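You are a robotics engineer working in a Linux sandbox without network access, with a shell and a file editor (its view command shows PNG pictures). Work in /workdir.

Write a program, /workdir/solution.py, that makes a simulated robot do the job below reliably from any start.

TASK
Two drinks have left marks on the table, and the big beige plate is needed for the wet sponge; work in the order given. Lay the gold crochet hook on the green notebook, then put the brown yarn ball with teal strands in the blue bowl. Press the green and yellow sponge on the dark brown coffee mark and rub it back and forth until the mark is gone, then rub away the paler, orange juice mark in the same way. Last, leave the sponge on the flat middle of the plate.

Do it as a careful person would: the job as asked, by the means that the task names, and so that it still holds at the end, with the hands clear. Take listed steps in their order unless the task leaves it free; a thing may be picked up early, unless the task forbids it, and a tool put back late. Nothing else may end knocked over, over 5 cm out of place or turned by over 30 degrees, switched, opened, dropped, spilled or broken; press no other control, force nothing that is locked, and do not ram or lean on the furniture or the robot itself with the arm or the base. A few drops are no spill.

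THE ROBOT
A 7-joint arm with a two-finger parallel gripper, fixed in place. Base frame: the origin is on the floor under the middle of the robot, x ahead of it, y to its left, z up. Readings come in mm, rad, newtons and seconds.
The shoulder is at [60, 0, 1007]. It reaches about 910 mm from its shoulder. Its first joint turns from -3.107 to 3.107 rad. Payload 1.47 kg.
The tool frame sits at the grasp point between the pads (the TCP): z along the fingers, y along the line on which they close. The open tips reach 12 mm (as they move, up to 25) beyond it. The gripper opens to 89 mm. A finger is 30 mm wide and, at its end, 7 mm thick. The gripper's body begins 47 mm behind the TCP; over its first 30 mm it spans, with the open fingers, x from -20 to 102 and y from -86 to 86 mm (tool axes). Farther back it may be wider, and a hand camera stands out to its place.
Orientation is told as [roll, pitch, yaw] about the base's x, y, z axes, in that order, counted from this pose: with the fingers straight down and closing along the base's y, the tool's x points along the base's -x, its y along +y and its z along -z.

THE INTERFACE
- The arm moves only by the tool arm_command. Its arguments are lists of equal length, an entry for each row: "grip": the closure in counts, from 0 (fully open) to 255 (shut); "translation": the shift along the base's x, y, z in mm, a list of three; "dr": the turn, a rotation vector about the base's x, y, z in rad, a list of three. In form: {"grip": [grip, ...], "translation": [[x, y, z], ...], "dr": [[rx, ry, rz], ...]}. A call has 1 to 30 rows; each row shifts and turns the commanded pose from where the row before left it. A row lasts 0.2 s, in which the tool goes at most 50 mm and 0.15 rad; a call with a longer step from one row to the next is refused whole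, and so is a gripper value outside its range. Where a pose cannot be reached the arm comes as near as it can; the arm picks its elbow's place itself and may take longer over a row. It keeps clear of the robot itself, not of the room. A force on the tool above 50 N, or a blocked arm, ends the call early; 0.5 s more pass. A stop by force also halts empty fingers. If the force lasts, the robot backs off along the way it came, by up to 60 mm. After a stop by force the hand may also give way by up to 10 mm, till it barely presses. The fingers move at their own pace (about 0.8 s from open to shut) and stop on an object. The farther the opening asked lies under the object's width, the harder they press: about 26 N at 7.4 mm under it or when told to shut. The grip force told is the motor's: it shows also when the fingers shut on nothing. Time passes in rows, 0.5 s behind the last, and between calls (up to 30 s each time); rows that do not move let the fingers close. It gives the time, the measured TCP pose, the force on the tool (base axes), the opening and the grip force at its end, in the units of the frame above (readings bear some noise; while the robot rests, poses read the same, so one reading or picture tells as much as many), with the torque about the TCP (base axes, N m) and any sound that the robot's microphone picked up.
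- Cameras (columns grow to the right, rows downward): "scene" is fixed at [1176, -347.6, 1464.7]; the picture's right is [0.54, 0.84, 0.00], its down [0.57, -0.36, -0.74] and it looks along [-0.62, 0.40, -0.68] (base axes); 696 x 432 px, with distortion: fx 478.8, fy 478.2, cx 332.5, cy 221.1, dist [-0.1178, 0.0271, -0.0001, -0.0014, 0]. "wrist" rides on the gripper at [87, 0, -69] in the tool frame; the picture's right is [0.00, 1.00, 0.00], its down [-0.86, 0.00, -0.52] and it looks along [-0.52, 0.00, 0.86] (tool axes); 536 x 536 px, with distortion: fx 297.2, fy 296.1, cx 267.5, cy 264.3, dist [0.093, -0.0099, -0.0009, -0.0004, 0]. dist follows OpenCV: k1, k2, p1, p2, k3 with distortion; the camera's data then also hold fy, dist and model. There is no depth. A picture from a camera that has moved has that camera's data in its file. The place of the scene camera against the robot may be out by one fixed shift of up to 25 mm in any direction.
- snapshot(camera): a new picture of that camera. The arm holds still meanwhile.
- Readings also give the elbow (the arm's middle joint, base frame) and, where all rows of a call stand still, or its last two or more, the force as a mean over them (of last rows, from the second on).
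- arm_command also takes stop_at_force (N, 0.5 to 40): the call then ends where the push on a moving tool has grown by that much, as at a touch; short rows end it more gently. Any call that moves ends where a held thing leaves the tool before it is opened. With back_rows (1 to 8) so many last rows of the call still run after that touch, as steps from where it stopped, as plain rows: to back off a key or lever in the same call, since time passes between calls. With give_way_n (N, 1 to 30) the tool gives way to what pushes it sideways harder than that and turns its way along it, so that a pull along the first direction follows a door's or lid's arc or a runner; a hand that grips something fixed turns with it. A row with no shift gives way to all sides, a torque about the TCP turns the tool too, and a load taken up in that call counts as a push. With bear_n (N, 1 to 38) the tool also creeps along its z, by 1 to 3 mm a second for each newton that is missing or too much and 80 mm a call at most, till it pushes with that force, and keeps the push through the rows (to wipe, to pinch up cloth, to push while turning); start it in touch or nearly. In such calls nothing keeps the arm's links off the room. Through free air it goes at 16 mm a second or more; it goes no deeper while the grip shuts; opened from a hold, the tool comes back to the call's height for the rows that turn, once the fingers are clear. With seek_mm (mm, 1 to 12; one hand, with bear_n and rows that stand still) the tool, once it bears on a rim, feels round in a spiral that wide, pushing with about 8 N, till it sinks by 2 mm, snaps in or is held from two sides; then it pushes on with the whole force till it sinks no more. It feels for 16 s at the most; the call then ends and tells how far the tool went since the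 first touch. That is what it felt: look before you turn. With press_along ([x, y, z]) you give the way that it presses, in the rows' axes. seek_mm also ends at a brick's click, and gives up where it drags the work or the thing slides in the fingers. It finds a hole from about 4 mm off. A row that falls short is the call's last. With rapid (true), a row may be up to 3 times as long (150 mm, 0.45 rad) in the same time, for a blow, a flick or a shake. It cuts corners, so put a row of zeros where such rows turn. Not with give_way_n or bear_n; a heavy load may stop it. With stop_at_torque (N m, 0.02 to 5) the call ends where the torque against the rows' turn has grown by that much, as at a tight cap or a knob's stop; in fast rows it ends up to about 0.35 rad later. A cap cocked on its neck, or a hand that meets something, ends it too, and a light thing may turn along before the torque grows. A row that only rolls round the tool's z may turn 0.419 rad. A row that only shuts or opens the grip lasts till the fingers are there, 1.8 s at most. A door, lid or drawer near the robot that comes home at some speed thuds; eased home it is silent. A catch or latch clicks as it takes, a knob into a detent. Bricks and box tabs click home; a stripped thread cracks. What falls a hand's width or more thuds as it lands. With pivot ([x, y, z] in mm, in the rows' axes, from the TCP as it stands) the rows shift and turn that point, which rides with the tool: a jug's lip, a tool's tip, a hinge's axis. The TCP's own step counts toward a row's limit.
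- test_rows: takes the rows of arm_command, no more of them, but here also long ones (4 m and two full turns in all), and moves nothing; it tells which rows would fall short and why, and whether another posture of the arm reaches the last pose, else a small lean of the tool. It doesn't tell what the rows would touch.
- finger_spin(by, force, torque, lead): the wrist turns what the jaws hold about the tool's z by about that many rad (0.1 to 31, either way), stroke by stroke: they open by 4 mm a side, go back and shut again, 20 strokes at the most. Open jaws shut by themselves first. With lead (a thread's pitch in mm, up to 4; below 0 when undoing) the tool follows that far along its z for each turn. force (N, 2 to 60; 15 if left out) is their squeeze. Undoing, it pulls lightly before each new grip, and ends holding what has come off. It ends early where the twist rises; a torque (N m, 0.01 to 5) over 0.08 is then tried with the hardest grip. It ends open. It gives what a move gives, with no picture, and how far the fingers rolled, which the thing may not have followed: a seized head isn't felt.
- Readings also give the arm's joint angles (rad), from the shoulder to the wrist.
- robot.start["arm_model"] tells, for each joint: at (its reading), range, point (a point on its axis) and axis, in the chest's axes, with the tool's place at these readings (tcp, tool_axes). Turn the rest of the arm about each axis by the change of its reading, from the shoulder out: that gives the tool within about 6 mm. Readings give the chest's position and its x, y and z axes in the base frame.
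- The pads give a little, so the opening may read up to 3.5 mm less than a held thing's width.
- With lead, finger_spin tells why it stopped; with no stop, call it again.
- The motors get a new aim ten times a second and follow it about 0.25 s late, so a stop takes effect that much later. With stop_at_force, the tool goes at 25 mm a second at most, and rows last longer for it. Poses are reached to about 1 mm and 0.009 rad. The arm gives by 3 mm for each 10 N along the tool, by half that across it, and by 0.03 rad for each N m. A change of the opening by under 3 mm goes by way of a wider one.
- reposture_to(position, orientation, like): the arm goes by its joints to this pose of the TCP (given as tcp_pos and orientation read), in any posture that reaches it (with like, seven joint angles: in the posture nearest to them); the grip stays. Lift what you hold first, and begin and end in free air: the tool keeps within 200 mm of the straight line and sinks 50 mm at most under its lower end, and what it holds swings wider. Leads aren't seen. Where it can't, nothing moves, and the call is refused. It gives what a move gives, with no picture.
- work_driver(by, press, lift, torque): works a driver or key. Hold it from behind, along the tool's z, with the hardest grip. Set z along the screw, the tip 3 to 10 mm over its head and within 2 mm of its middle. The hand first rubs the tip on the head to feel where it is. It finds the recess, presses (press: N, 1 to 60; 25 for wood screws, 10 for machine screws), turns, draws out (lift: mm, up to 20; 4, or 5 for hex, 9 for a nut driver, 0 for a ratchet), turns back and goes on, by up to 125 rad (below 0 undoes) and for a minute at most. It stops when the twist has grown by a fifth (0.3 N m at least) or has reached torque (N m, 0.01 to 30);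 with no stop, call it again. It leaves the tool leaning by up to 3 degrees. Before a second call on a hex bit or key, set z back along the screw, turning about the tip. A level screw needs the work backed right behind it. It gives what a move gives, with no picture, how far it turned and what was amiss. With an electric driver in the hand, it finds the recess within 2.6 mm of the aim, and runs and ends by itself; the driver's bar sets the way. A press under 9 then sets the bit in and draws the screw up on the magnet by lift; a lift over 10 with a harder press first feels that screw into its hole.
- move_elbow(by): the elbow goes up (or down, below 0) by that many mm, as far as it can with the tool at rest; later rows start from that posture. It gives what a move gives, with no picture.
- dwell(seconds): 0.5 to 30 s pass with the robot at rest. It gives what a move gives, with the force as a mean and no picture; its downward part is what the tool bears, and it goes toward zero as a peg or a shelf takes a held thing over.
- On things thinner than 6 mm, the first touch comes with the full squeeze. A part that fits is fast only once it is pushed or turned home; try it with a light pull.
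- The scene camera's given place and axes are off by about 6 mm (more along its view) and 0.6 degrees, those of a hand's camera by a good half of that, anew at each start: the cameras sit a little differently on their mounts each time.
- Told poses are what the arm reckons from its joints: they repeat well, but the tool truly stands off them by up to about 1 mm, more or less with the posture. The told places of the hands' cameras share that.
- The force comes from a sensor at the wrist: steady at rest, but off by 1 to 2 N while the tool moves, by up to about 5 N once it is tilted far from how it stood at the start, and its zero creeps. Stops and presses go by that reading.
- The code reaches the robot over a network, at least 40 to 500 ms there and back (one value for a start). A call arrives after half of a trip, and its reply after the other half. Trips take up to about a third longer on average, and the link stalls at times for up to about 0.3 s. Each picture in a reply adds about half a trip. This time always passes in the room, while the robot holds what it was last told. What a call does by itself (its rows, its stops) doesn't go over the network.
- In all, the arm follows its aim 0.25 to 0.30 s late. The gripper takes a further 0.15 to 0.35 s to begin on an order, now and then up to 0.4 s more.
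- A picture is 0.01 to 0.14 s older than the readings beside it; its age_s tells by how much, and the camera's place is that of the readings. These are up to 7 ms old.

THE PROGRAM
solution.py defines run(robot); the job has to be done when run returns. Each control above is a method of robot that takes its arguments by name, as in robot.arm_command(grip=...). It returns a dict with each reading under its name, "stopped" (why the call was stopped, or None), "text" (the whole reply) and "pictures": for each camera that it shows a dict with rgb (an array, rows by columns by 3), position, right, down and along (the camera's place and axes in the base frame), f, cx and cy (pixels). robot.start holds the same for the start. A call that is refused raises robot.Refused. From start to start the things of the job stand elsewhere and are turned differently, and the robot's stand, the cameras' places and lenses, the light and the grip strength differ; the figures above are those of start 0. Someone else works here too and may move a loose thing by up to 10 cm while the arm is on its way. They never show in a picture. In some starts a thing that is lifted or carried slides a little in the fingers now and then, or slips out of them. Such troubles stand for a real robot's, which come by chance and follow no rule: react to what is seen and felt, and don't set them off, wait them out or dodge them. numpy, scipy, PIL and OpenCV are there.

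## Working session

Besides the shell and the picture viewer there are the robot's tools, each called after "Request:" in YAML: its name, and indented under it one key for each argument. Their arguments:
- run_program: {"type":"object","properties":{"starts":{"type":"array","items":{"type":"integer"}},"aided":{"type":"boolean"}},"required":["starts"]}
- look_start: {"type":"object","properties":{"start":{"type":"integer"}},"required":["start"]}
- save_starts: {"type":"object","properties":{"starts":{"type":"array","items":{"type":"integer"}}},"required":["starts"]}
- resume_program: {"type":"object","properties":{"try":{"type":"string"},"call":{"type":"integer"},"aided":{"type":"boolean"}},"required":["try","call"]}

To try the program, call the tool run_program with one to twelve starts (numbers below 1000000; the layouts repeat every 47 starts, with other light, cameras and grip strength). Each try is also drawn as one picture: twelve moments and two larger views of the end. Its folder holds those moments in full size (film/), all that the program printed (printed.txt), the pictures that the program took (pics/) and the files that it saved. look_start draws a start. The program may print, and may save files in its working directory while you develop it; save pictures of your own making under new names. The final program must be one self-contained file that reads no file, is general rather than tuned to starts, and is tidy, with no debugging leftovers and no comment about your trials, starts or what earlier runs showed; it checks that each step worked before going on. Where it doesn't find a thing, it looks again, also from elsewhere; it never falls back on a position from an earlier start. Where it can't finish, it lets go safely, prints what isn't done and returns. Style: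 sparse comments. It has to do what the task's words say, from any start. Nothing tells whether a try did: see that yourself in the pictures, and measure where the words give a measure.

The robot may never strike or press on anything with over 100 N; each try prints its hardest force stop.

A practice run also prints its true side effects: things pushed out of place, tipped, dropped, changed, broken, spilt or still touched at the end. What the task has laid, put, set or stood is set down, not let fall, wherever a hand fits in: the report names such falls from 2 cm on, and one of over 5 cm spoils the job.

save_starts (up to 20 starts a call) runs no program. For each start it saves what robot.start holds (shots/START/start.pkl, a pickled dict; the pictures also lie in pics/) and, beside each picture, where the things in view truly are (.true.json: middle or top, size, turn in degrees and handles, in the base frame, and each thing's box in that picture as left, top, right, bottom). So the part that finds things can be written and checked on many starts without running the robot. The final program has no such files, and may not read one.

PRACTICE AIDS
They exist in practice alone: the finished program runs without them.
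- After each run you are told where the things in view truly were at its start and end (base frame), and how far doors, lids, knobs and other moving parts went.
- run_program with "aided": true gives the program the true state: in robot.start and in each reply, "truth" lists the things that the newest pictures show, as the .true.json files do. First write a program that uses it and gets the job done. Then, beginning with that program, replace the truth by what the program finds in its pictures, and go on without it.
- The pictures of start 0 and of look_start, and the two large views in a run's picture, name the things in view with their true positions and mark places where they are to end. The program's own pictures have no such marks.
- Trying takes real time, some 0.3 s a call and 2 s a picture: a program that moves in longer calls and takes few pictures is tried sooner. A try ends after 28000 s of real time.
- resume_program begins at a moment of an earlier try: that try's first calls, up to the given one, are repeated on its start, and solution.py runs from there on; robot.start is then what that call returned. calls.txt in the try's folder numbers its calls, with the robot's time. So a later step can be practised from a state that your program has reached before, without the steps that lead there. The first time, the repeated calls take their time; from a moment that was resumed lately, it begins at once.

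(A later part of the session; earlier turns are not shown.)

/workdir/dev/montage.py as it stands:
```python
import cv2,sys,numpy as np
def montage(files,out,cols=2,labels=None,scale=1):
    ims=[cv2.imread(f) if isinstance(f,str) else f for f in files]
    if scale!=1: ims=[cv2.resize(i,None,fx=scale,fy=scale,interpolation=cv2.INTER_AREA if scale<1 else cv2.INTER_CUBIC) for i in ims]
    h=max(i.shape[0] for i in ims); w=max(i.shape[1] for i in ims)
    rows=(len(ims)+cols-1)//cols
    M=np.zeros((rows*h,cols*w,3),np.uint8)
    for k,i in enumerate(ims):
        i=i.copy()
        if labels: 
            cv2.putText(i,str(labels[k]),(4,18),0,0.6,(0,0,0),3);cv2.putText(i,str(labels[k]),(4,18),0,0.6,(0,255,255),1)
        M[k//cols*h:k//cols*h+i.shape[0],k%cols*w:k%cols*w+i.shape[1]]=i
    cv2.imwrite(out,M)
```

View /workdir/viz/sc24.png

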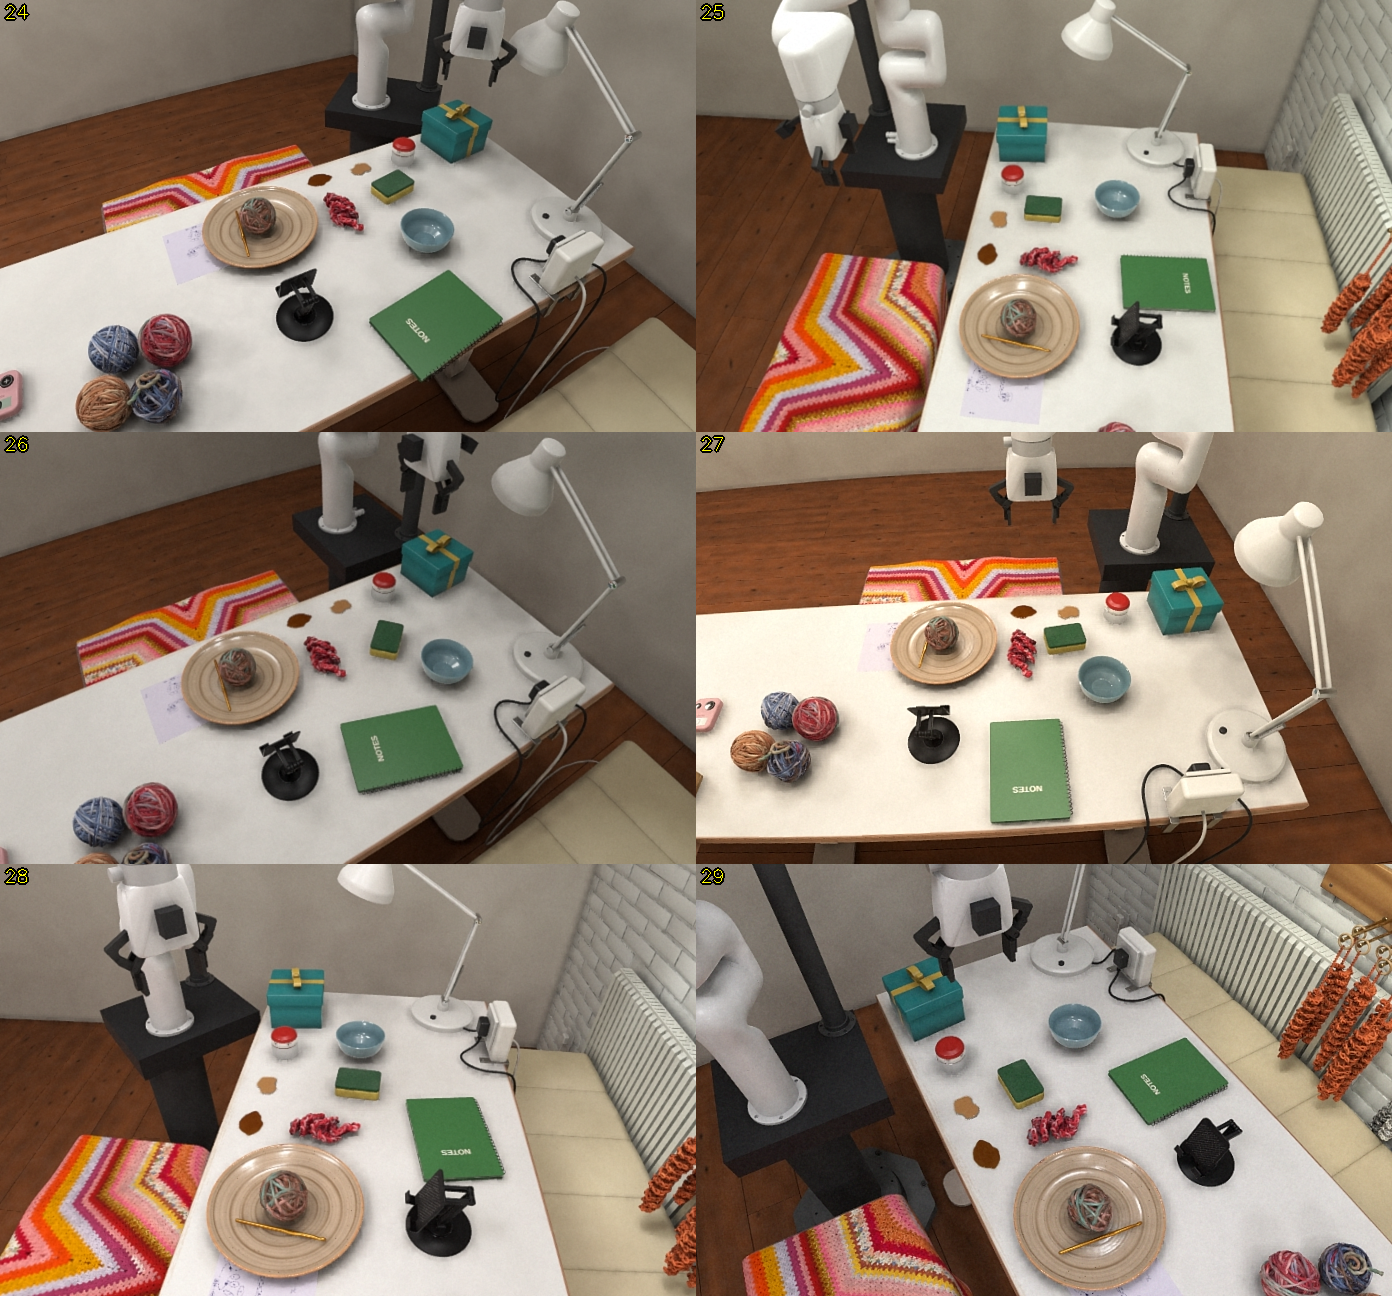

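```bash
cd /workdir; python3 -c "
import pickle,json,numpy as np
allk={}
for i in range(32):
    d=pickle.load(open(f'shots/{i}/start.pkl','rb'))
    T={t['name']:t for c in ('wrist','scene') for t in json.load(open(f'shots/{i}/pics/000_{c}.true.json'))['things']}
    f=lambda v:' '.join('%d'%x for x in v)
    def g(n):
        t=T.get(n)
        if not t: return '-'
        return f(t.get('top',t.get('centre')))+(' y%d'%t['yaw'] if 'yaw' in t else '')
    for k,t in T.items(): allk.setdefault((k,tuple(t.keys())),(i,t))
    print(i,'tcp',f(d['tcp_pos']),'|h',g('crochet hook'),'|nb',g('pattern notebook'),'|y',g('yarn ball'),'|s',g('sponge'),'|p',g('stoneware plate'),'|b',g('bead bowl'))
for k,v in allk.items():
    t=dict(v[1]);t.pop('box',0);print(v[0],t)
"
```

```text
0 tcp 355 -296 1097 |h 791 -161 754 y37 |nb 862 301 746 y45 |y 761 -131 788 y-45 |s 526 140 756 |p 761 -128 749 y-45 |b -
1 tcp 258 -432 1110 |h 445 -623 754 y-8 |nb 809 -340 746 y-109 |y 445 -581 788 y-90 |s 495 -264 756 |p 447 -579 753 y-90 |b 543 -113 747 y-138
2 tcp 415 203 1018 |h 755 -126 754 y37 |nb 824 266 746 y-20 |y 725 -95 788 y-45 |s 500 172 756 |p 726 -93 749 y-45 |b 549 358 766 y-138
3 tcp 345 -389 1104 |h 445 -623 754 y-8 |nb 761 -409 746 y-93 |y 445 -581 788 y-90 |s 508 -278 756 |p 447 -579 753 y-90 |b 541 -128 747 y-159
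4 tcp 391 -217 1068 |h 791 -91 754 y37 |nb 818 327 746 y-137 |y 761 -60 788 y-45 |s 523 186 756 |p 761 -58 749 y-45 |b 582 361 747 y53
5 tcp 466 -114 1059 |h 791 -161 754 y37 |nb 855 189 746 y132 |y 761 -131 788 y-45 |s 547 108 756 |p 761 -128 753 y-45 |b 693 323 747 y-59
6 tcp 376 215 1082 |h 623 445 754 y82 |nb 344 835 746 y-94 |y 580 445 788 y0 |s 266 456 756 |p - |b 204 625 747 y142
7 tcp 395 240 1071 |h 623 445 754 y82 |nb 409 733 746 y-13 |y 580 445 788 y0 |s 270 470 756 |p 579 447 753 y0 |b 129 604 747 y-149
8 tcp 491 -187 1004 |h 445 -623 754 y-8 |nb 771 -400 746 y-113 |y 445 -581 788 y-90 |s 470 -270 756 |p 447 -579 749 y-90 |b 585 -106 766 y73
9 tcp 440 142 1026 |h 623 445 754 y82 |nb 423 749 746 y1 |y 580 445 788 y0 |s 270 470 756 |p 579 447 753 y0 |b 167 632 747 y140
10 tcp 20 417 1037 |h 623 445 754 y82 |nb 273 774 746 y5 |y 580 445 788 y0 |s 265 545 756 |p 579 447 749 y0 |b 130 589 766 y92
11 tcp 304 254 1016 |h 623 445 754 y82 |nb 302 713 746 y-4 |y 580 445 788 y0 |s 292 469 756 |p 579 447 753 y0 |b 129 650 747 y158
12 tcp 374 -271 1085 |h 755 -126 754 y37 |nb 847 242 746 y-39 |y 725 -95 788 y-45 |s 501 168 756 |p 726 -93 749 y-45 |b 583 327 747 y-126
13 tcp 335 -292 1009 |h 445 -623 754 y-8 |nb 783 -380 746 y104 |y 445 -580 788 y-90 |s 477 -225 756 |p 447 -579 753 y-90 |b 647 -179 766 y63
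14 tcp -14 413 1046 |h 623 445 754 y82 |nb 355 733 746 y-84 |y 580 445 788 y0 |s 270 470 756 |p 579 447 749 y0 |b 145 581 766 y-177
15 tcp 338 316 1016 |h 791 -90 754 y37 |nb 842 284 746 y57 |y 761 -60 788 y-45 |s 595 189 756 |p 761 -58 749 y-45 |b 603 410 766 y-141
16 tcp 389 36 1111 |h 445 -623 754 y-8 |nb 752 -430 746 y-82 |y 445 -581 788 y-90 |s 462 -205 756 |p - |b 702 -133 747 y62
17 tcp 21 369 1108 |h 623 445 754 y82 |nb 421 740 746 y173 |y 580 445 788 y0 |s 194 498 756 |p 579 447 749 y0 |b 158 683 747 y-102
18 tcp 355 28 1111 |h 445 -623 754 y-8 |nb 783 -372 746 y114 |y 445 -581 788 y-90 |s 470 -270 756 |p 447 -579 749 y-90 |b 688 -111 747 y87
19 tcp 83 420 1090 |h 623 445 754 y82 |nb 415 733 746 y174 |y 580 445 788 y0 |s 206 483 756 |p 579 447 749 y0 |b 155 648 766 y-109
20 tcp 51 388 1108 |h 623 445 754 y82 |nb 350 761 746 y105 |y 580 445 788 y0 |s 286 546 756 |p 579 447 749 y0 |b 133 497 766 y12
21 tcp 166 345 1093 |h 673 445 754 y82 |nb 412 713 746 y-163 |y 630 445 788 y0 |s 243 512 756 |p 629 447 749 y0 |b 214 660 747 y45
22 tcp 393 -360 1046 |h 445 -623 754 y-8 |nb 774 -386 746 y84 |y 445 -581 788 y-90 |s 467 -282 756 |p 447 -579 753 y-90 |b 540 -97 766 y-77
23 tcp -22 462 1059 |h 623 495 754 y82 |nb 410 745 746 y101 |y 580 495 788 y0 |s 237 518 756 |p 579 497 749 y0 |b 188 702 766 y168
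24 tcp 409 291 1030 |h 755 -126 754 y37 |nb 853 327 746 y-128 |y 725 -95 788 y-45 |s 500 164 756 |p 726 -93 749 y-45 |b 649 269 766 y142
25 tcp 71 -439 1063 |h 445 -623 754 y-8 |nb 773 -419 746 y-86 |y 445 -581 788 y-90 |s 462 -227 756 |p 447 -579 749 y-90 |b 649 -189 747 y135
26 tcp 170 496 1099 |h 623 445 754 y82 |nb 375 767 746 y-108 |y 580 445 788 y0 |s 235 521 756 |p 579 447 749 y0 |b 173 658 766 y4
27 tcp 333 -357 1024 |h 445 -623 754 y-8 |nb 778 -390 746 y-90 |y 445 -581 788 y-90 |s 454 -284 756 |p 447 -579 753 y-90 |b 597 -214 766 y-112
28 tcp 463 -99 1077 |h 755 -126 754 y37 |nb 797 257 746 y-127 |y 725 -95 788 y-45 |s 570 210 756 |p 726 -93 753 y-45 |b -
29 tcp 278 408 1103 |h 623 445 754 y82 |nb 399 755 746 y-180 |y 580 445 788 y0 |s 270 470 756 |p 579 447 749 y0 |b 196 641 766 y-166
30 tcp 458 61 1009 |h 755 -126 754 y37 |nb 812 273 746 y-144 |y 725 -95 788 y-45 |s 515 212 756 |p 726 -93 753 y-45 |b 541 375 766 y94
31 tcp 138 -402 1093 |h 445 -623 754 y-8 |nb 806 -362 746 y108 |y 445 -580 788 y-90 |s 480 -213 756 |p 447 -579 749 y-90 |b 684 -116 747 y-2
0 {'name': 'crochet hook', 'centre': [791.0, -161.0, 754.0], 'size': [153.0, 8.0, 6.0], 'yaw': 37.0, 'tilt': 6, 'foot_top_z': [750.0, 758.0]}
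0 {'name': 'pattern notebook', 'centre': [862.0, 301.0, 746.0], 'size': [155.0, 210.0, 13.0], 'yaw': 45.0, 'tilt': 0, 'foot_top_z': [740.0, 753.0]}
0 {'name': 'yarn ball', 'centre': [761.0, -131.0, 788.0], 'size': [78.0, 78.0, 77.0], 'yaw': -45.0, 'tilt': 0, 'foot_top_z': [749.0, 826.0]}
0 {'name': 'sponge', 'centre': [526.0, 140.0, 756.0], 'corners': [[578.0, 156.0, 769.0], [531.0, 194.0, 743.0], [475.0, 124.0, 743.0], [521.0, 87.0, 743.0]], 'top_z': 772.0}
0 {'name': 'stoneware plate', 'top': [761.0, -128.0, 749.0], 'size': [150.0, 150.0], 'yaw': -45.0}
1 {'name': 'bead bowl', 'top': [543.0, -113.0, 747.0], 'size': [48.0, 48.0], 'yaw': -138.0}
1 {'name': 'short crochet spiral', 'centre': [492.0, -390.0, 761.0], 'size': [75.0, 141.0, 42.0], 'yaw': -90.0, 'tilt': 0, 'foot_top_z': [740.0, 782.0]}
1 {'name': 'stoneware plate', 'centre': [447.0, -579.0, 753.0], 'size': [260.0, 260.0, 27.0], 'yaw': -90.0, 'tilt': 0, 'foot_top_z': [740.0, 767.0]}
1 {'name': 'dial', 'centre': [370.0, -140.0, 788.0], 'moves': 'turns', 'axis': [0.0, 0.0, -1.0], 'pivot': [370.0, -140.0, 779.0], 'now': 0.0, 'shut_open': [0.0, 355.0]}
2 {'name': 'bead bowl', 'centre': [549.0, 358.0, 766.0], 'size': [116.0, 113.0, 51.0], 'yaw': -138.0, 'tilt': 0, 'foot_top_z': [740.0, 791.0]}
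2 {'name': 'box lid', 'centre': [244.0, 286.0, 837.0], 'size': [139.0, 139.0, 52.0], 'yaw': -40.0, 'tilt': 0, 'foot_top_z': [811.0, 863.0]}
2 {'name': 'kitchen timer', 'centre': [361.0, 163.0, 757.0], 'size': [62.0, 62.0, 34.0], 'yaw': -45.0, 'tilt': 0, 'foot_top_z': [740.0, 774.0]}
2 {'name': 'gift box', 'centre': [244.0, 286.0, 788.0], 'size': [131.0, 131.0, 97.0], 'yaw': -40.0, 'tilt': 0, 'foot_top_z': [740.0, 837.0]}
2 {'name': 'desk lamp', 'centre': [418.0, 517.0, 968.0], 'size': [170.0, 374.0, 456.0], 'yaw': -45.0, 'tilt': 0, 'foot_top_z': [740.0, 1196.0]}
2 {'name': 'desk lamp switch', 'centre': [502.0, 535.0, 762.0], 'handles': [[502.0, 535.0, 765.0]], 'moves': 'slides', 'axis': [0.0, 0.0, -1.0], 'now': -0.0, 'shut_open': [0.0, 2.0]}
8 {'name': 'desk lamp plug', 'centre': [847.0, -80.0, 810.0], 'size': [36.0, 40.0, 43.0], 'yaw': -90.0, 'tilt': 90, 'foot_top_z': [790.0, 830.0]}
22 {'name': 'phone stand cradle', 'centre': [684.0, -585.0, 814.0], 'handles': [[667.0, -618.0, 792.0]], 'moves': 'turns', 'axis': [0.0, -1.0, 0.0], 'pivot': [737.0, -586.0, 833.0], 'now': 0.0, 'shut_open': [0.0, -50.0]}
```

```bash
cd /workdir; cat > dev/common.py <<'E'
import pickle,json,numpy as np,cv2,sys
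sys.path.insert(0,'/workdir/dev')
from montage import montage
def load(i):
    d=pickle.load(open(f'/workdir/shots/{i}/start.pkl','rb'))
    T={t['name']:t for c in ('wrist','scene') for t in json.load(open(f'/workdir/shots/{i}/pics/000_{c}.true.json'))['things']}
    return d,T
def project(p,P):
    P=np.asarray(P,float)-np.asarray(p['position'])
    x=P@np.asarray(p['right']);y=P@np.asarray(p['down']);z=P@np.asarray(p['along'])
    x=x/z;y=y/z;k1,k2,p1,p2,k3=p['dist'];r=x*x+y*y
    g=1+k1*r+k2*r*r+k3*r**3
    return np.stack([p['f']*(x*g+2*p1*x*y+p2*(r+2*x*x))+p['cx'],p['fy']*(y*g+p1*(r+2*y*y)+2*p2*x*y)+p['cy']],-1)
def rays(p,uv):
    K=np.array([[p['f'],0,p['cx']],[0,p['fy'],p['cy']],[0,0,1]])
    n=cv2.undistortPoints(np.asarray(uv,float).reshape(-1,1,2),K,np.asarray(p['dist'],float)).reshape(-1,2)
    d=n[:,:1]*np.asarray(p['right'])+n[:,1:]*np.asarray(p['down'])+np.asarray(p['along'])
    return d/np.linalg.norm(d,axis=1,keepdims=True)
def room(T):
    h=T['crochet hook'];a=np.radians(h['yaw']-82)
    R=np.array([[np.cos(a),-np.sin(a),0],[np.sin(a),np.cos(a),0],[0,0,1]])
    t=np.array(h['centre'])-R@np.array([623,445,754.])
    return R,t
E
python3 - <<'E'
import sys; sys.path.insert(0,'/workdir/dev')
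from common import *
ims=[];L=[]
for i in range(32):
    d,T=load(i);R,t=room(T);p=d['pictures']['scene']
    inv=lambda v:np.round(R.T@(np.array(v)-t))
    print(i,'base',inv([0,0,0]),'tcp',inv(d['tcp_pos']),'cam',inv(p['position']),'f',p['f'],p['rgb'].shape,p['model'],d['pictures']['wrist']['f'],np.round(d['joint angles'],1))
    if i in(14,18,27,29):
        X,Y=np.meshgrid(np.arange(-200,1000,1.7),np.arange(1000,200,-1.7))
        P=np.stack([X,Y,X*0+740],-1)@R.T+t
        uv=project(p,P).astype(np.float32)
        im=cv2.remap(p['rgb'][...,::-1],uv[...,0],uv[...,1],cv2.INTER_CUBIC)
        for x in range(-200,1000,100):
            for y in range(200,1001,100): cv2.drawMarker(im,(int((x+200)/1.7),int((1000-y)/1.7)),(255,0,0),0,5 if x else 11)
        ims.append(im);L.append(i)
montage(ims,'viz/a.png',2,L)
E
```

```text
0 base [-50.  -0.   0.] tcp [ 411.   41. 1097.] cam [1027.  585. 1465.] f 478.8 (432, 696, 3) radial 297.2 [-0.5 -0.2 -0.2  1.9 -0.   1.5  2.4]
1 base [0. 0. 0.] tcp [ 432.  259. 1111.] cam [1050.  562. 1395.] f 479.3 (432, 696, 3) radial 297.2 [-1.1  0.   0.   1.6  0.   1.5  2. ]
2 base [0. 0. 0.] tcp [ 150.  438. 1018.] cam [ 527. 1155. 1508.] f 410.7 (432, 696, 3) radial 297.2 [ 1.1 -0.3 -0.6  2.1 -0.1  1.2 -2.5]
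3 base [0. 0. 0.] tcp [ 389.  346. 1105.] cam [ 502. 1195. 1419.] f 428.6 (432, 696, 3) radial 297.2 [-0.9  0.  -0.   1.6  0.   1.5  2.2]
4 base [ -1. -50.   0.] tcp [ 430.   73. 1069.] cam [1004.  454. 1471.] f 477.7 (432, 696, 3) radial 297.2 [-0.7 -0.3  0.1  2.   0.   1.4  2.5]
5 base [-50.  -0.   0.] tcp [ 361.  248. 1060.] cam [ 788.  976. 1469.] f 441.2 (432, 696, 3) radial 297.2 [-0.9 -0.2  0.5  2.   0.1  1.4  2.8]
6 base [0. 0. 0.] tcp [ 377.  216. 1082.] cam [ 731. 1003. 1543.] f 417.9 (432, 696, 3) radial 297.2 [ 1.  -0.3 -0.3  2.  -0.1  1.4 -2.4]
7 base [0. 0. 0.] tcp [ 395.  240. 1072.] cam [ 925. 1055. 1820.] f 547.3 (432, 696, 3) radial 297.2 [ 0.8 -0.2 -0.1  2.  -0.   1.4 -2.5]
8 base [0. 0. 0.] tcp [ 188.  492. 1004.] cam [ 794. 1102. 1390.] f 431.0 (432, 696, 3) radial 297.2 [-0.4 -0.  -0.   2.   0.   1.2  2.7]
9 base [0. 0. 0.] tcp [ 440.  142. 1026.] cam [ 825.  702. 1600.] f 456.6 (432, 696, 3) radial 297.2 [ 1.1 -0.3 -0.6  2.1 -0.2  1.3 -2.6]
10 base [0. 0. 0.] tcp [  21.  418. 1038.] cam [ 691.  954. 1536.] f 448.1 (432, 696, 3) radial 297.2 [ 1.6 -0.2  0.   2.1  0.   1.3 -1.5]
11 base [0. 0. 0.] tcp [ 304.  255. 1017.] cam [ 834.  579. 1548.] f 422.8 (432, 696, 3) radial 297.2 [ 0.8 -0.4  0.   2.3  0.   1.3 -2.3]
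12 base [0. 0. 0.] tcp [ 457.   73. 1085.] cam [ 947.  689. 1558.] f 485.0 (432, 696, 3) radial 297.2 [-0.6 -0.2 -0.1  1.9 -0.   1.4  2.4]
13 base [0. 0. 0.] tcp [ 292.  336. 1010.] cam [1034.  677. 1421.] f 503.6 (432, 696, 3) radial 297.2 [-0.8 -0.3  0.   2.2  0.   1.2  2.3]
14 base [0. 0. 0.] tcp [ -15.  413. 1046.] cam [ 720.  169. 1588.] f 462.9 (432, 696, 3) radial 297.2 [ 1.7 -0.2  0.   2.   0.   1.3 -1.4]
15 base [  0. -51.   0.] tcp [  16.  412. 1017.] cam [ 828.  911. 1486.] f 442.0 (432, 696, 3) radial 297.2 [ 0.8 -0.2  0.   2.1  0.   1.2 -2.3]
16 base [0. 0. 0.] tcp [ -37.  390. 1111.] cam [ 882.   43. 1407.] f 467.7 (432, 696, 3) radial 297.2 [ 1.6 -1.  -0.8  2.  -0.7  1.9 -2.3]
17 base [0. 0. 0.] tcp [  21.  370. 1109.] cam [ 595. -390. 1706.] f 547.3 (432, 696, 3) radial 297.2 [ 1.7 -0.3 -0.   2.  -0.   1.5 -1.5]
18 base [0. 0. 0.] tcp [ -28.  356. 1111.] cam [  51. 1040. 1602.] f 460.6 (432, 696, 3) radial 297.2 [ 1.2 -0.8 -0.6  2.1 -0.5  1.7 -2.5]
19 base [0. 0. 0.] tcp [  83.  420. 1090.] cam [ 693.   78. 1578.] f 485.0 (432, 696, 3) radial 297.2 [ 1.5 -0.2  0.   1.9  0.   1.4 -1.6]
20 base [0. 0. 0.] tcp [  52.  389. 1109.] cam [ 414. 1066. 1565.] f 416.7 (432, 696, 3) radial 297.2 [ 1.6 -0.3  0.   1.9  0.   1.5 -1.6]
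21 base [-50.   0.   0.] tcp [ 116.  345. 1093.] cam [ 404. 1008. 1583.] f 420.0 (432, 696, 3) radial 297.2 [ 1.3 -0.4 -0.   2.1 -0.   1.5 -1.9]
22 base [0. 0. 0.] tcp [ 360.  394. 1047.] cam [ 408. 1137. 1531.] f 415.1 (432, 696, 3) radial 297.2 [-1.3  0.   0.5  1.8 -0.   1.3  2.3]
23 base [  0. -50.   0.] tcp [ -23.  412. 1059.] cam [ 973.  806. 1875.] f 547.3 (432, 696, 3) radial 297.2 [ 1.7 -0.   0.   1.8  0.   1.4 -1.4]
24 base [0. 0. 0.] tcp [  83.  496. 1030.] cam [ 730. 1137. 1438.] f 424.0 (432, 696, 3) radial 297.2 [ 0.7 -0.1  0.   1.9  0.   1.3 -2.4]
25 base [0. 0. 0.] tcp [ 440.   72. 1064.] cam [1211.  549. 1818.] f 547.3 (432, 696, 3) radial 297.2 [-1.5 -0.1 -0.   1.9 -0.   1.4  1.6]
26 base [0. 0. 0.] tcp [ 171.  496. 1099.] cam [ 697. 1042. 1500.] f 418.4 (432, 696, 3) radial 297.2 [ 1.3  0.1  0.   1.5 -0.   1.5 -1.8]
27 base [0. 0. 0.] tcp [ 357.  333. 1024.] cam [ 397. 1109. 1533.] f 412.2 (432, 696, 3) radial 297.2 [-0.9 -0.1 -0.   2.  -0.   1.3  2.2]
28 base [0. 0. 0.] tcp [ 398.  258. 1077.] cam [1002.  568. 1422.] f 458.4 (432, 696, 3) radial 297.2 [-0.8 -0.3  0.5  2.   0.1  1.4  2.8]
29 base [0. 0. 0.] tcp [ 278.  408. 1103.] cam [ 823.  209. 1558.] f 491.2 (432, 696, 3) radial 297.2 [ 1.1 -0.   0.   1.7  0.   1.5 -2.1]
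30 base [0. 0. 0.] tcp [ 281.  368. 1010.] cam [ 943.  355. 1501.] f 467.3 (432, 696, 3) radial 297.2 [ 0.9 -0.3 -0.7  2.2 -0.2  1.2 -2.8]
31 base [0. 0. 0.] tcp [ 402.  138. 1094.] cam [ 423. 1058. 1635.] f 364.0 (432, 696, 3) radial 297.2 [-1.4 -0.2 -0.   1.9 -0.   1.5  1.8]
```

View /workdir/viz/a.png

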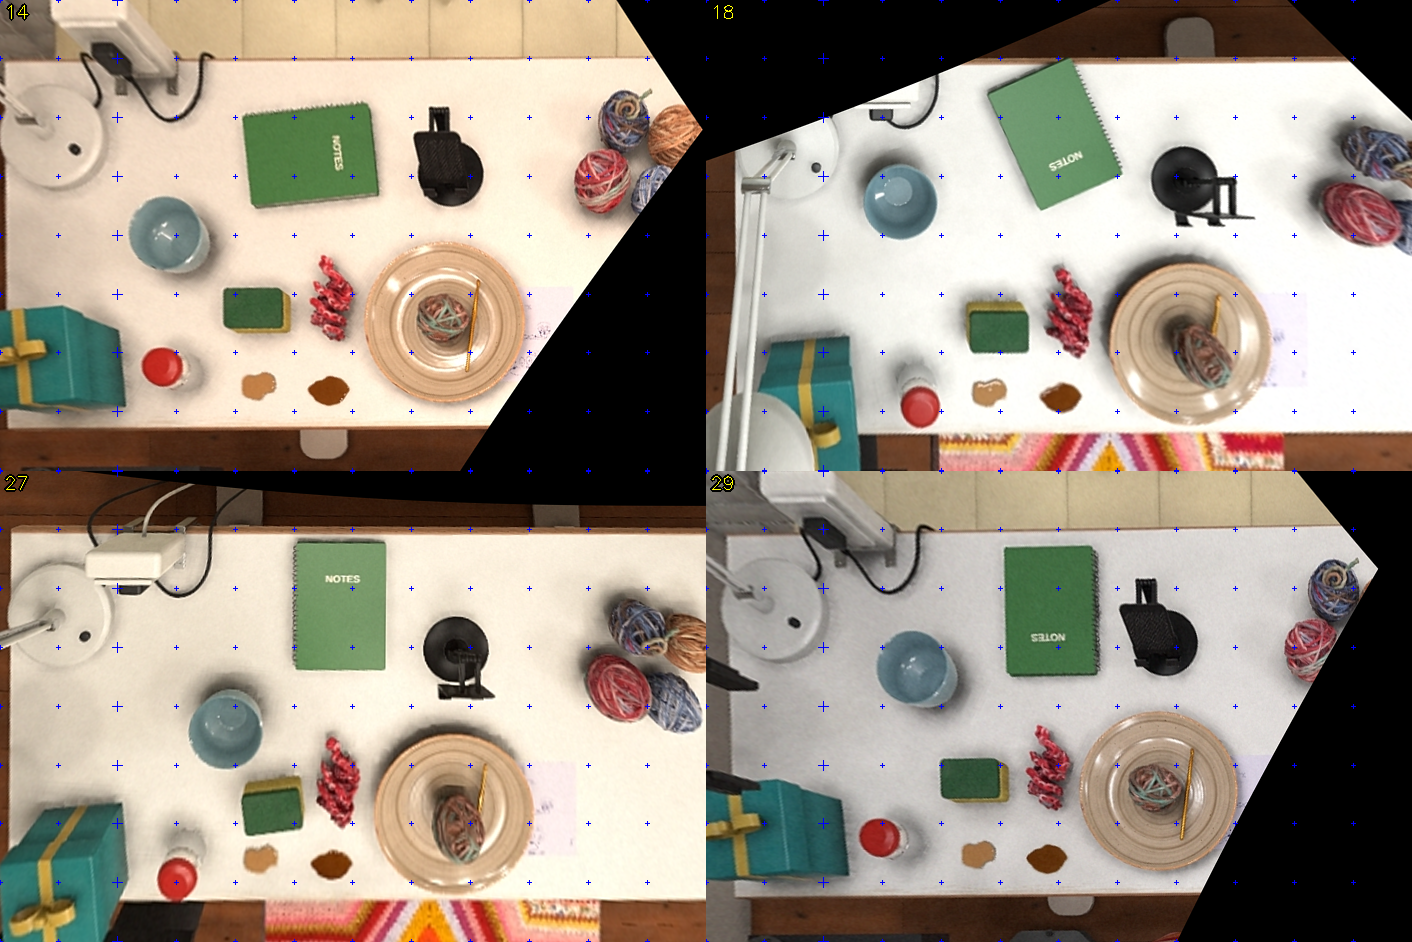

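```bash
cd /workdir; python3 - <<'E'
import sys; sys.path.insert(0,'/workdir/dev')
from common import *
def tri(obs):
    A=np.zeros((3,3));b=np.zeros(3)
    for i,uv in obs:
        d,T=load(i);R,t=room(T);p=d['pictures']['scene']
        r=R.T@rays(p,[uv])[0];o=R.T@(p['position']-t);M=np.eye(3)-np.outer(r,r);A+=M;b+=M@o
    return np.round(np.linalg.solve(A,b))
print('cap top',tri([(6,(530,12)),(18,(549,173)),(20,(601,85)),(27,(612,78)),(25,(408,3))]))
print('shade mouth',tri([(6,(503,56)),(18,(525,212)),(20,(560,125)),(27,(571,122)),(25,(390,47))]))
print('elbow',tri([(6,(595,136)),(18,(484,394)),(20,(616,266)),(27,(627,260)),(25,(492,69))]))
print('post base',tri([(6,(392,92)),(14,(135,175)),(23,(306,100)),(29,(140,160))]))
print('post base',tri([(21,(485,123)),(21,(485,123)),(20,(471,123)),(26,(406,100))]))
print('stand top',tri([(0,(470,312)),(14,(510,250)),(18,(135,238)),(27,(232,275))]))
E
cat > solution.py <<'E'
import numpy as np, pickle
from scipy.spatial.transform import Rotation as Rot
R0=np.diag([-1.,1,-1])
def Rof(r): return Rot.from_euler('xyz',r['orientation']).as_matrix()@R0
def Rz(a): return Rot.from_rotvec([0,0,a]).as_matrix()
def toolR(az,tilt):
    return Rz(az)@Rot.from_rotvec([0,-tilt,0]).as_matrix()@np.diag([1.,-1,-1])
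def run(robot):
    s=robot.start
    T={t['name']:t for t in s['truth']} if isinstance(s['truth'],list) else s['truth']
    print(T.keys())
    st={'p':np.array(s['tcp_pos']),'R':Rof(s),'g':0}
    log=[]
    def go(p,R=None,spin=None,g=None,step=40,**kw):
        p=np.array(p,float)
        if g is not None: st['g']=g
        rv=np.array([0,0,spin]) if spin is not None else Rot.from_matrix(R@st['R'].T).as_rotvec()
        n=int(max(1,np.ceil(np.linalg.norm(p-st['p'])/step),np.ceil(np.linalg.norm(rv)/0.14)))
        r=robot.arm_command(grip=[st['g']]*n,translation=[list((p-st['p'])/n)]*n,dr=[list(rv/n)]*n,**kw)
        st['p']=p;st['R']=Rot.from_rotvec(rv).as_matrix()@st['R']
        print(r['text'],list(r.keys()),list(r['pictures'].keys()))
        return r
    def snap(n,c='wrist'):
        r=robot.snapshot(camera=c);log.append((n,r));return r
    pl=np.array(T['stoneware plate'].get('top',T['stoneware plate'].get('centre')))
    sp=np.array(T['sponge']['centre']);nb=np.array(T['pattern notebook']['centre']);h=np.array(T['crochet hook']['centre'])
    az=lambda p:np.arctan2(p[1],p[0]-60)
    c=(pl+sp)/2; a=az(c)
    j7=s['joint angles'][6]
    spin=(a+np.pi)%(2*np.pi)
    if j7<0: spin-=2*np.pi
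    go([c[0]-60*np.cos(a),c[1]-60*np.sin(a),1050],spin=spin)
    snap('vert');snap('vert','scene')
    go([c[0]-20*np.cos(a),c[1]-20*np.sin(a),1050],toolR(a,0.5))
    snap('over');snap('over','scene')
    a=az(pl)
    go([pl[0]-40*np.cos(a),pl[1]-40*np.sin(a),930],toolR(a,0.5))
    snap('plate');snap('plate','scene')
    ha=np.radians(T['crochet hook']['yaw'])
    u=np.array([np.cos(ha),np.sin(ha),0])
    go(h-45*u+[0,0,110],toolR(ha,0.5),g=170)
    snap('hook');snap('hook','scene')
    go(h-45*u+[0,0,50],toolR(ha,0.5),g=200)
    snap('hook2');snap('hook2','scene')
    go(h-45*u+[0,0,150],toolR(ha,0.5),g=255)
    snap('shut');snap('shut','scene')
    a=az(nb)
    go([nb[0]-90*np.cos(a),nb[1]-90*np.sin(a),900],toolR(a,0.55),g=0)
    snap('nb');snap('nb','scene')
    a=az(sp)
    go([sp[0],sp[1],900],toolR(a,0))
    snap('sp');snap('sp','scene')
    pickle.dump(log,open('log.pkl','wb'))
E
```

```text
cap top [ -62.  578. 1198.]
shade mouth [ -63.  542. 1081.]
elbow [ -61.  809. 1034.]
post base [-99. 155. 761.]
post base [-136.  156.  736.]
stand top [567. 691. 884.]
```

Request:
run_program:
  starts: [1]
  aided: true

```text
start 1: the program ran to its end; ended at 22 s after 24 calls; force stops 0; side effects: none; picture: runs/003_start1/film.png
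truly, at the start (base frame, mm): crochet hook middle [445.0, -623.0, 754.0], turned -8.0 degrees; pattern notebook middle [809.0, -340.0, 746.0], turned -109.0 degrees; yarn ball middle [445.0, -581.0, 788.0], turned -90.0 degrees; bead bowl top [543.0, -113.0, 747.0], turned -138.0 degrees; sponge middle [495.0, -264.0, 756.0]; short crochet spiral middle [492.0, -390.0, 761.0], turned -90.0 degrees; stoneware plate middle [447.0, -579.0, 753.0], turned -90.0 degrees; dial middle [370.0, -140.0, 788.0], turned to 0.0 degrees (shut 0.0, open 355.0)
truly, at the end (base frame, mm): crochet hook middle [445.0, -623.0, 754.0], turned -8.0 degrees; pattern notebook middle [809.0, -340.0, 746.0], turned -109.0 degrees; yarn ball middle [450.0, -575.0, 788.0], turned -87.0 degrees; bead bowl top [543.0, -113.0, 747.0], turned -138.0 degrees; sponge middle [495.0, -264.0, 756.0]; stoneware plate top [447.0, -579.0, 749.0], turned -90.0 degrees; short crochet spiral middle [492.0, -390.0, 761.0], turned -90.0 degrees; dial middle [370.0, -140.0, 788.0], turned to 0.0 degrees (shut 0.0, open 355.0); bead bowl middle [543.0, -113.0, 766.0], turned -138.0 degrees; kitchen timer middle [370.0, -140.0, 757.0], turned -90.0 degrees; box lid middle [375.0, 30.0, 837.0], turned -85.0 degrees; gift box middle [375.0, 30.0, 788.0], turned -85.0 degrees; stoneware plate middle [447.0, -579.0, 753.0], turned -90.0 degrees; phone stand cradle middle [684.0, -585.0, 814.0], turned to 0.0 degrees (shut 0.0, open -50.0); desk lamp switch middle [733.0, 23.0, 762.0], slid to -0.0 (shut 0.0, open 2.0); desk lamp middle [661.0, 70.0, 968.0], turned -90.0 degrees
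truly, parts that move: dial turns from 0 (shut) to 355 (open) degrees: 0 at the start, 0 to 0 on the way, 0 at the end; phone stand cradle turns from 0 (shut) to -50 (open) degrees: 0 at the start, 0 to 0 on the way, 0 at the end; phone stand arm turns from -35 (shut) to 15 (open) degrees: 0 at the start, 0 to 0 on the way, 0 at the end; phone stand swivel turns from -180 (shut) to 180 (open) degrees: -0 at the start, -0 to -0 on the way, -0 at the end; desk lamp switch slides from 0 (shut) to 2 (open) mm: -0 at the start, -0 to -0 on the way, -0 at the end

ft_torque: [0.01, 0.0, 0.0]
opening: 18.6
grasp_force: 0.2
joint angles: [-1.532, 0.908, 0.513, 1.419, 0.08, 0.648, -1.166]
elbow: [96.2, -258.0, 1150.8]
joints allow a turn about the tool's z of: [4.712, -2.269]
chest position: [-0.1, -0.2, 1007.0]
chest axes: [[1.0, 0.0, 0.0], [0.0, 1.0, 0.0], [0.0, 0.0, 1.0]] ['stopped', 'text', 't', 'tcp_pos', 'orientation', 'ft_force', 'ft_torque', 'opening', 'grasp_force', 'joint angles', 'elbow', "joints allow a turn about the tool's z of", 'chest position', 'chest axes', 'truth', 'pictures'] []
t: 15.4
tcp_pos: [400.1, -617.7, 903.9]
orientation: [0.0, 0.501, 3.002]
ft_force: [-0.2, 0.1, -0.4]
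ft_torque: [-0.02, -0.06, 0.0]
opening: 0.0
grasp_force: 23.1
joint angles: [-1.539, 0.759, 0.525, 1.363, 0.103, 0.831, -1.108]
elbow: [94.0, -234.2, 1188.0]
joints allow a turn about the tool's z of: [4.538, -2.269]
chest position: [-0.1, -0.2, 1007.0]
chest axes: [[1.0, 0.0, 0.0], [0.0, 1.0, 0.0], [0.0, 0.0, 1.0]] ['stopped', 'text', 't', 'tcp_pos', 'orientation', 'ft_force', 'ft_torque', 'opening', 'grasp_force', 'joint angles', 'elbow', "joints allow a turn about the tool's z of", 'chest position', 'chest axes', 'truth', 'pictures'] []
t: 19.2
tcp_pos: [726.7, -302.4, 900.1]
orientation: [0.0, 0.55, 2.716]
ft_force: [-0.2, 0.2, -0.6]
ft_torque: [-0.02, -0.08, 0.0]
opening: 88.9
grasp_force: 0.0
joint angles: [-0.536, 0.642, 0.129, 1.566, -0.166, 0.393, 0.108]
elbow: [249.9, -104.9, 1211.1]
joints allow a turn about the tool's z of: [3.665, -3.665]
chest position: [-0.0, -0.1, 1007.0]
chest axes: [[1.0, 0.0002, 0.0], [-0.0002, 1.0, 0.0], [0.0, 0.0, 1.0]] ['stopped', 'text', 't', 'tcp_pos', 'orientation', 'ft_force', 'ft_torque', 'opening', 'grasp_force', 'joint angles', 'elbow', "joints allow a turn about the tool's z of", 'chest position', 'chest axes', 'truth', 'pictures'] []
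t: 21.7
tcp_pos: [493.6, -263.1, 900.1]
orientation: [0.005, 0.004, 2.601]
ft_force: [-0.8, -0.2, -0.5]
ft_torque: [0.03, -0.1, -0.01]
opening: 88.9
grasp_force: 0.0
joint angles: [-0.66, 0.194, 0.122, 2.005, -0.035, 0.941, 0.021]
elbow: [149.1, -60.9, 1285.0]
joints allow a turn about the tool's z of: [3.142, -3.142]
chest position: [-0.2, -0.2, 1007.0]
chest axes: [[1.0, 0.0, 0.0001], [0.0, 1.0, 0.0], [-0.0001, 0.0, 1.0]] ['stopped', 'text', 't', 'tcp_pos', 'orientation', 'ft_force', 'ft_torque', 'opening', 'grasp_force', 'joint angles', 'elbow', "joints allow a turn about the tool's z of", 'chest position', 'chest axes', 'truth', 'pictures'] []
```

```bash
cd /workdir; ls runs/003_start1 runs/003_start1/pics runs/003_start1/film; cat runs/003_start1/calls.txt; python3 - <<'E'
import sys; sys.path.insert(0,'/workdir/dev')
from common import *
L=pickle.load(open('runs/003_start1/log.pkl','rb'))
W=[(n,r['pictures']['wrist']['rgb'][...,::-1]) for n,r in L if 'wrist' in r['pictures']]
montage([w for n,w in W],'viz/a.png',3,[n for n,w in W])
W=[(n,r['pictures']['scene']['rgb'][...,::-1]) for n,r in L if 'scene' in r['pictures']]
montage([w for n,w in W][1:7],'viz/b.png',2,[n for n,w in W][1:7])
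E
```

```text
runs/003_start1:
calls.txt
film
film.png
log.pkl
pics
printed.txt
solution.py

runs/003_start1/film:
00_0s.png
01_5s.png
02_7s.png
03_7s.png
04_9s.png
05_12s.png
06_14s.png
07_16s.png
08_20s.png
09_20s.png
10_22s.png
11_22s.png

runs/003_start1/pics:
000_scene.json
000_scene.png
000_wrist.json
000_wrist.png
002_wrist.json
002_wrist.png
003_scene.json
003_scene.png
005_wrist.json
005_wrist.png
006_scene.json
006_scene.png
008_wrist.json
008_wrist.png
009_scene.json
009_scene.png
011_wrist.json
011_wrist.png
012_scene.json
012_scene.png
014_wrist.json
014_wrist.png
015_scene.json
015_scene.png
017_wrist.json
017_wrist.png
018_scene.json
018_scene.png
020_wrist.json
020_wrist.png
021_scene.json
021_scene.png
023_wrist.json
023_wrist.png
024_scene.json
024_scene.png
1 4.2 s arm_command
2 4.4 s snapshot
3 4.7 s snapshot
4 6.3 s arm_command
5 6.5 s snapshot
6 6.8 s snapshot
7 8.9 s arm_command
8 9.1 s snapshot
9 9.4 s snapshot
10 11.7 s arm_command
11 11.9 s snapshot
12 12.2 s snapshot
13 13.4 s arm_command
14 13.6 s snapshot
15 13.9 s snapshot
16 15.4 s arm_command
17 15.6 s snapshot
18 15.9 s snapshot
19 19.2 s arm_command
20 19.4 s snapshot
21 19.7 s snapshot
22 21.7 s arm_command
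23 21.9 s snapshot
24 22.2 s snapshot
```

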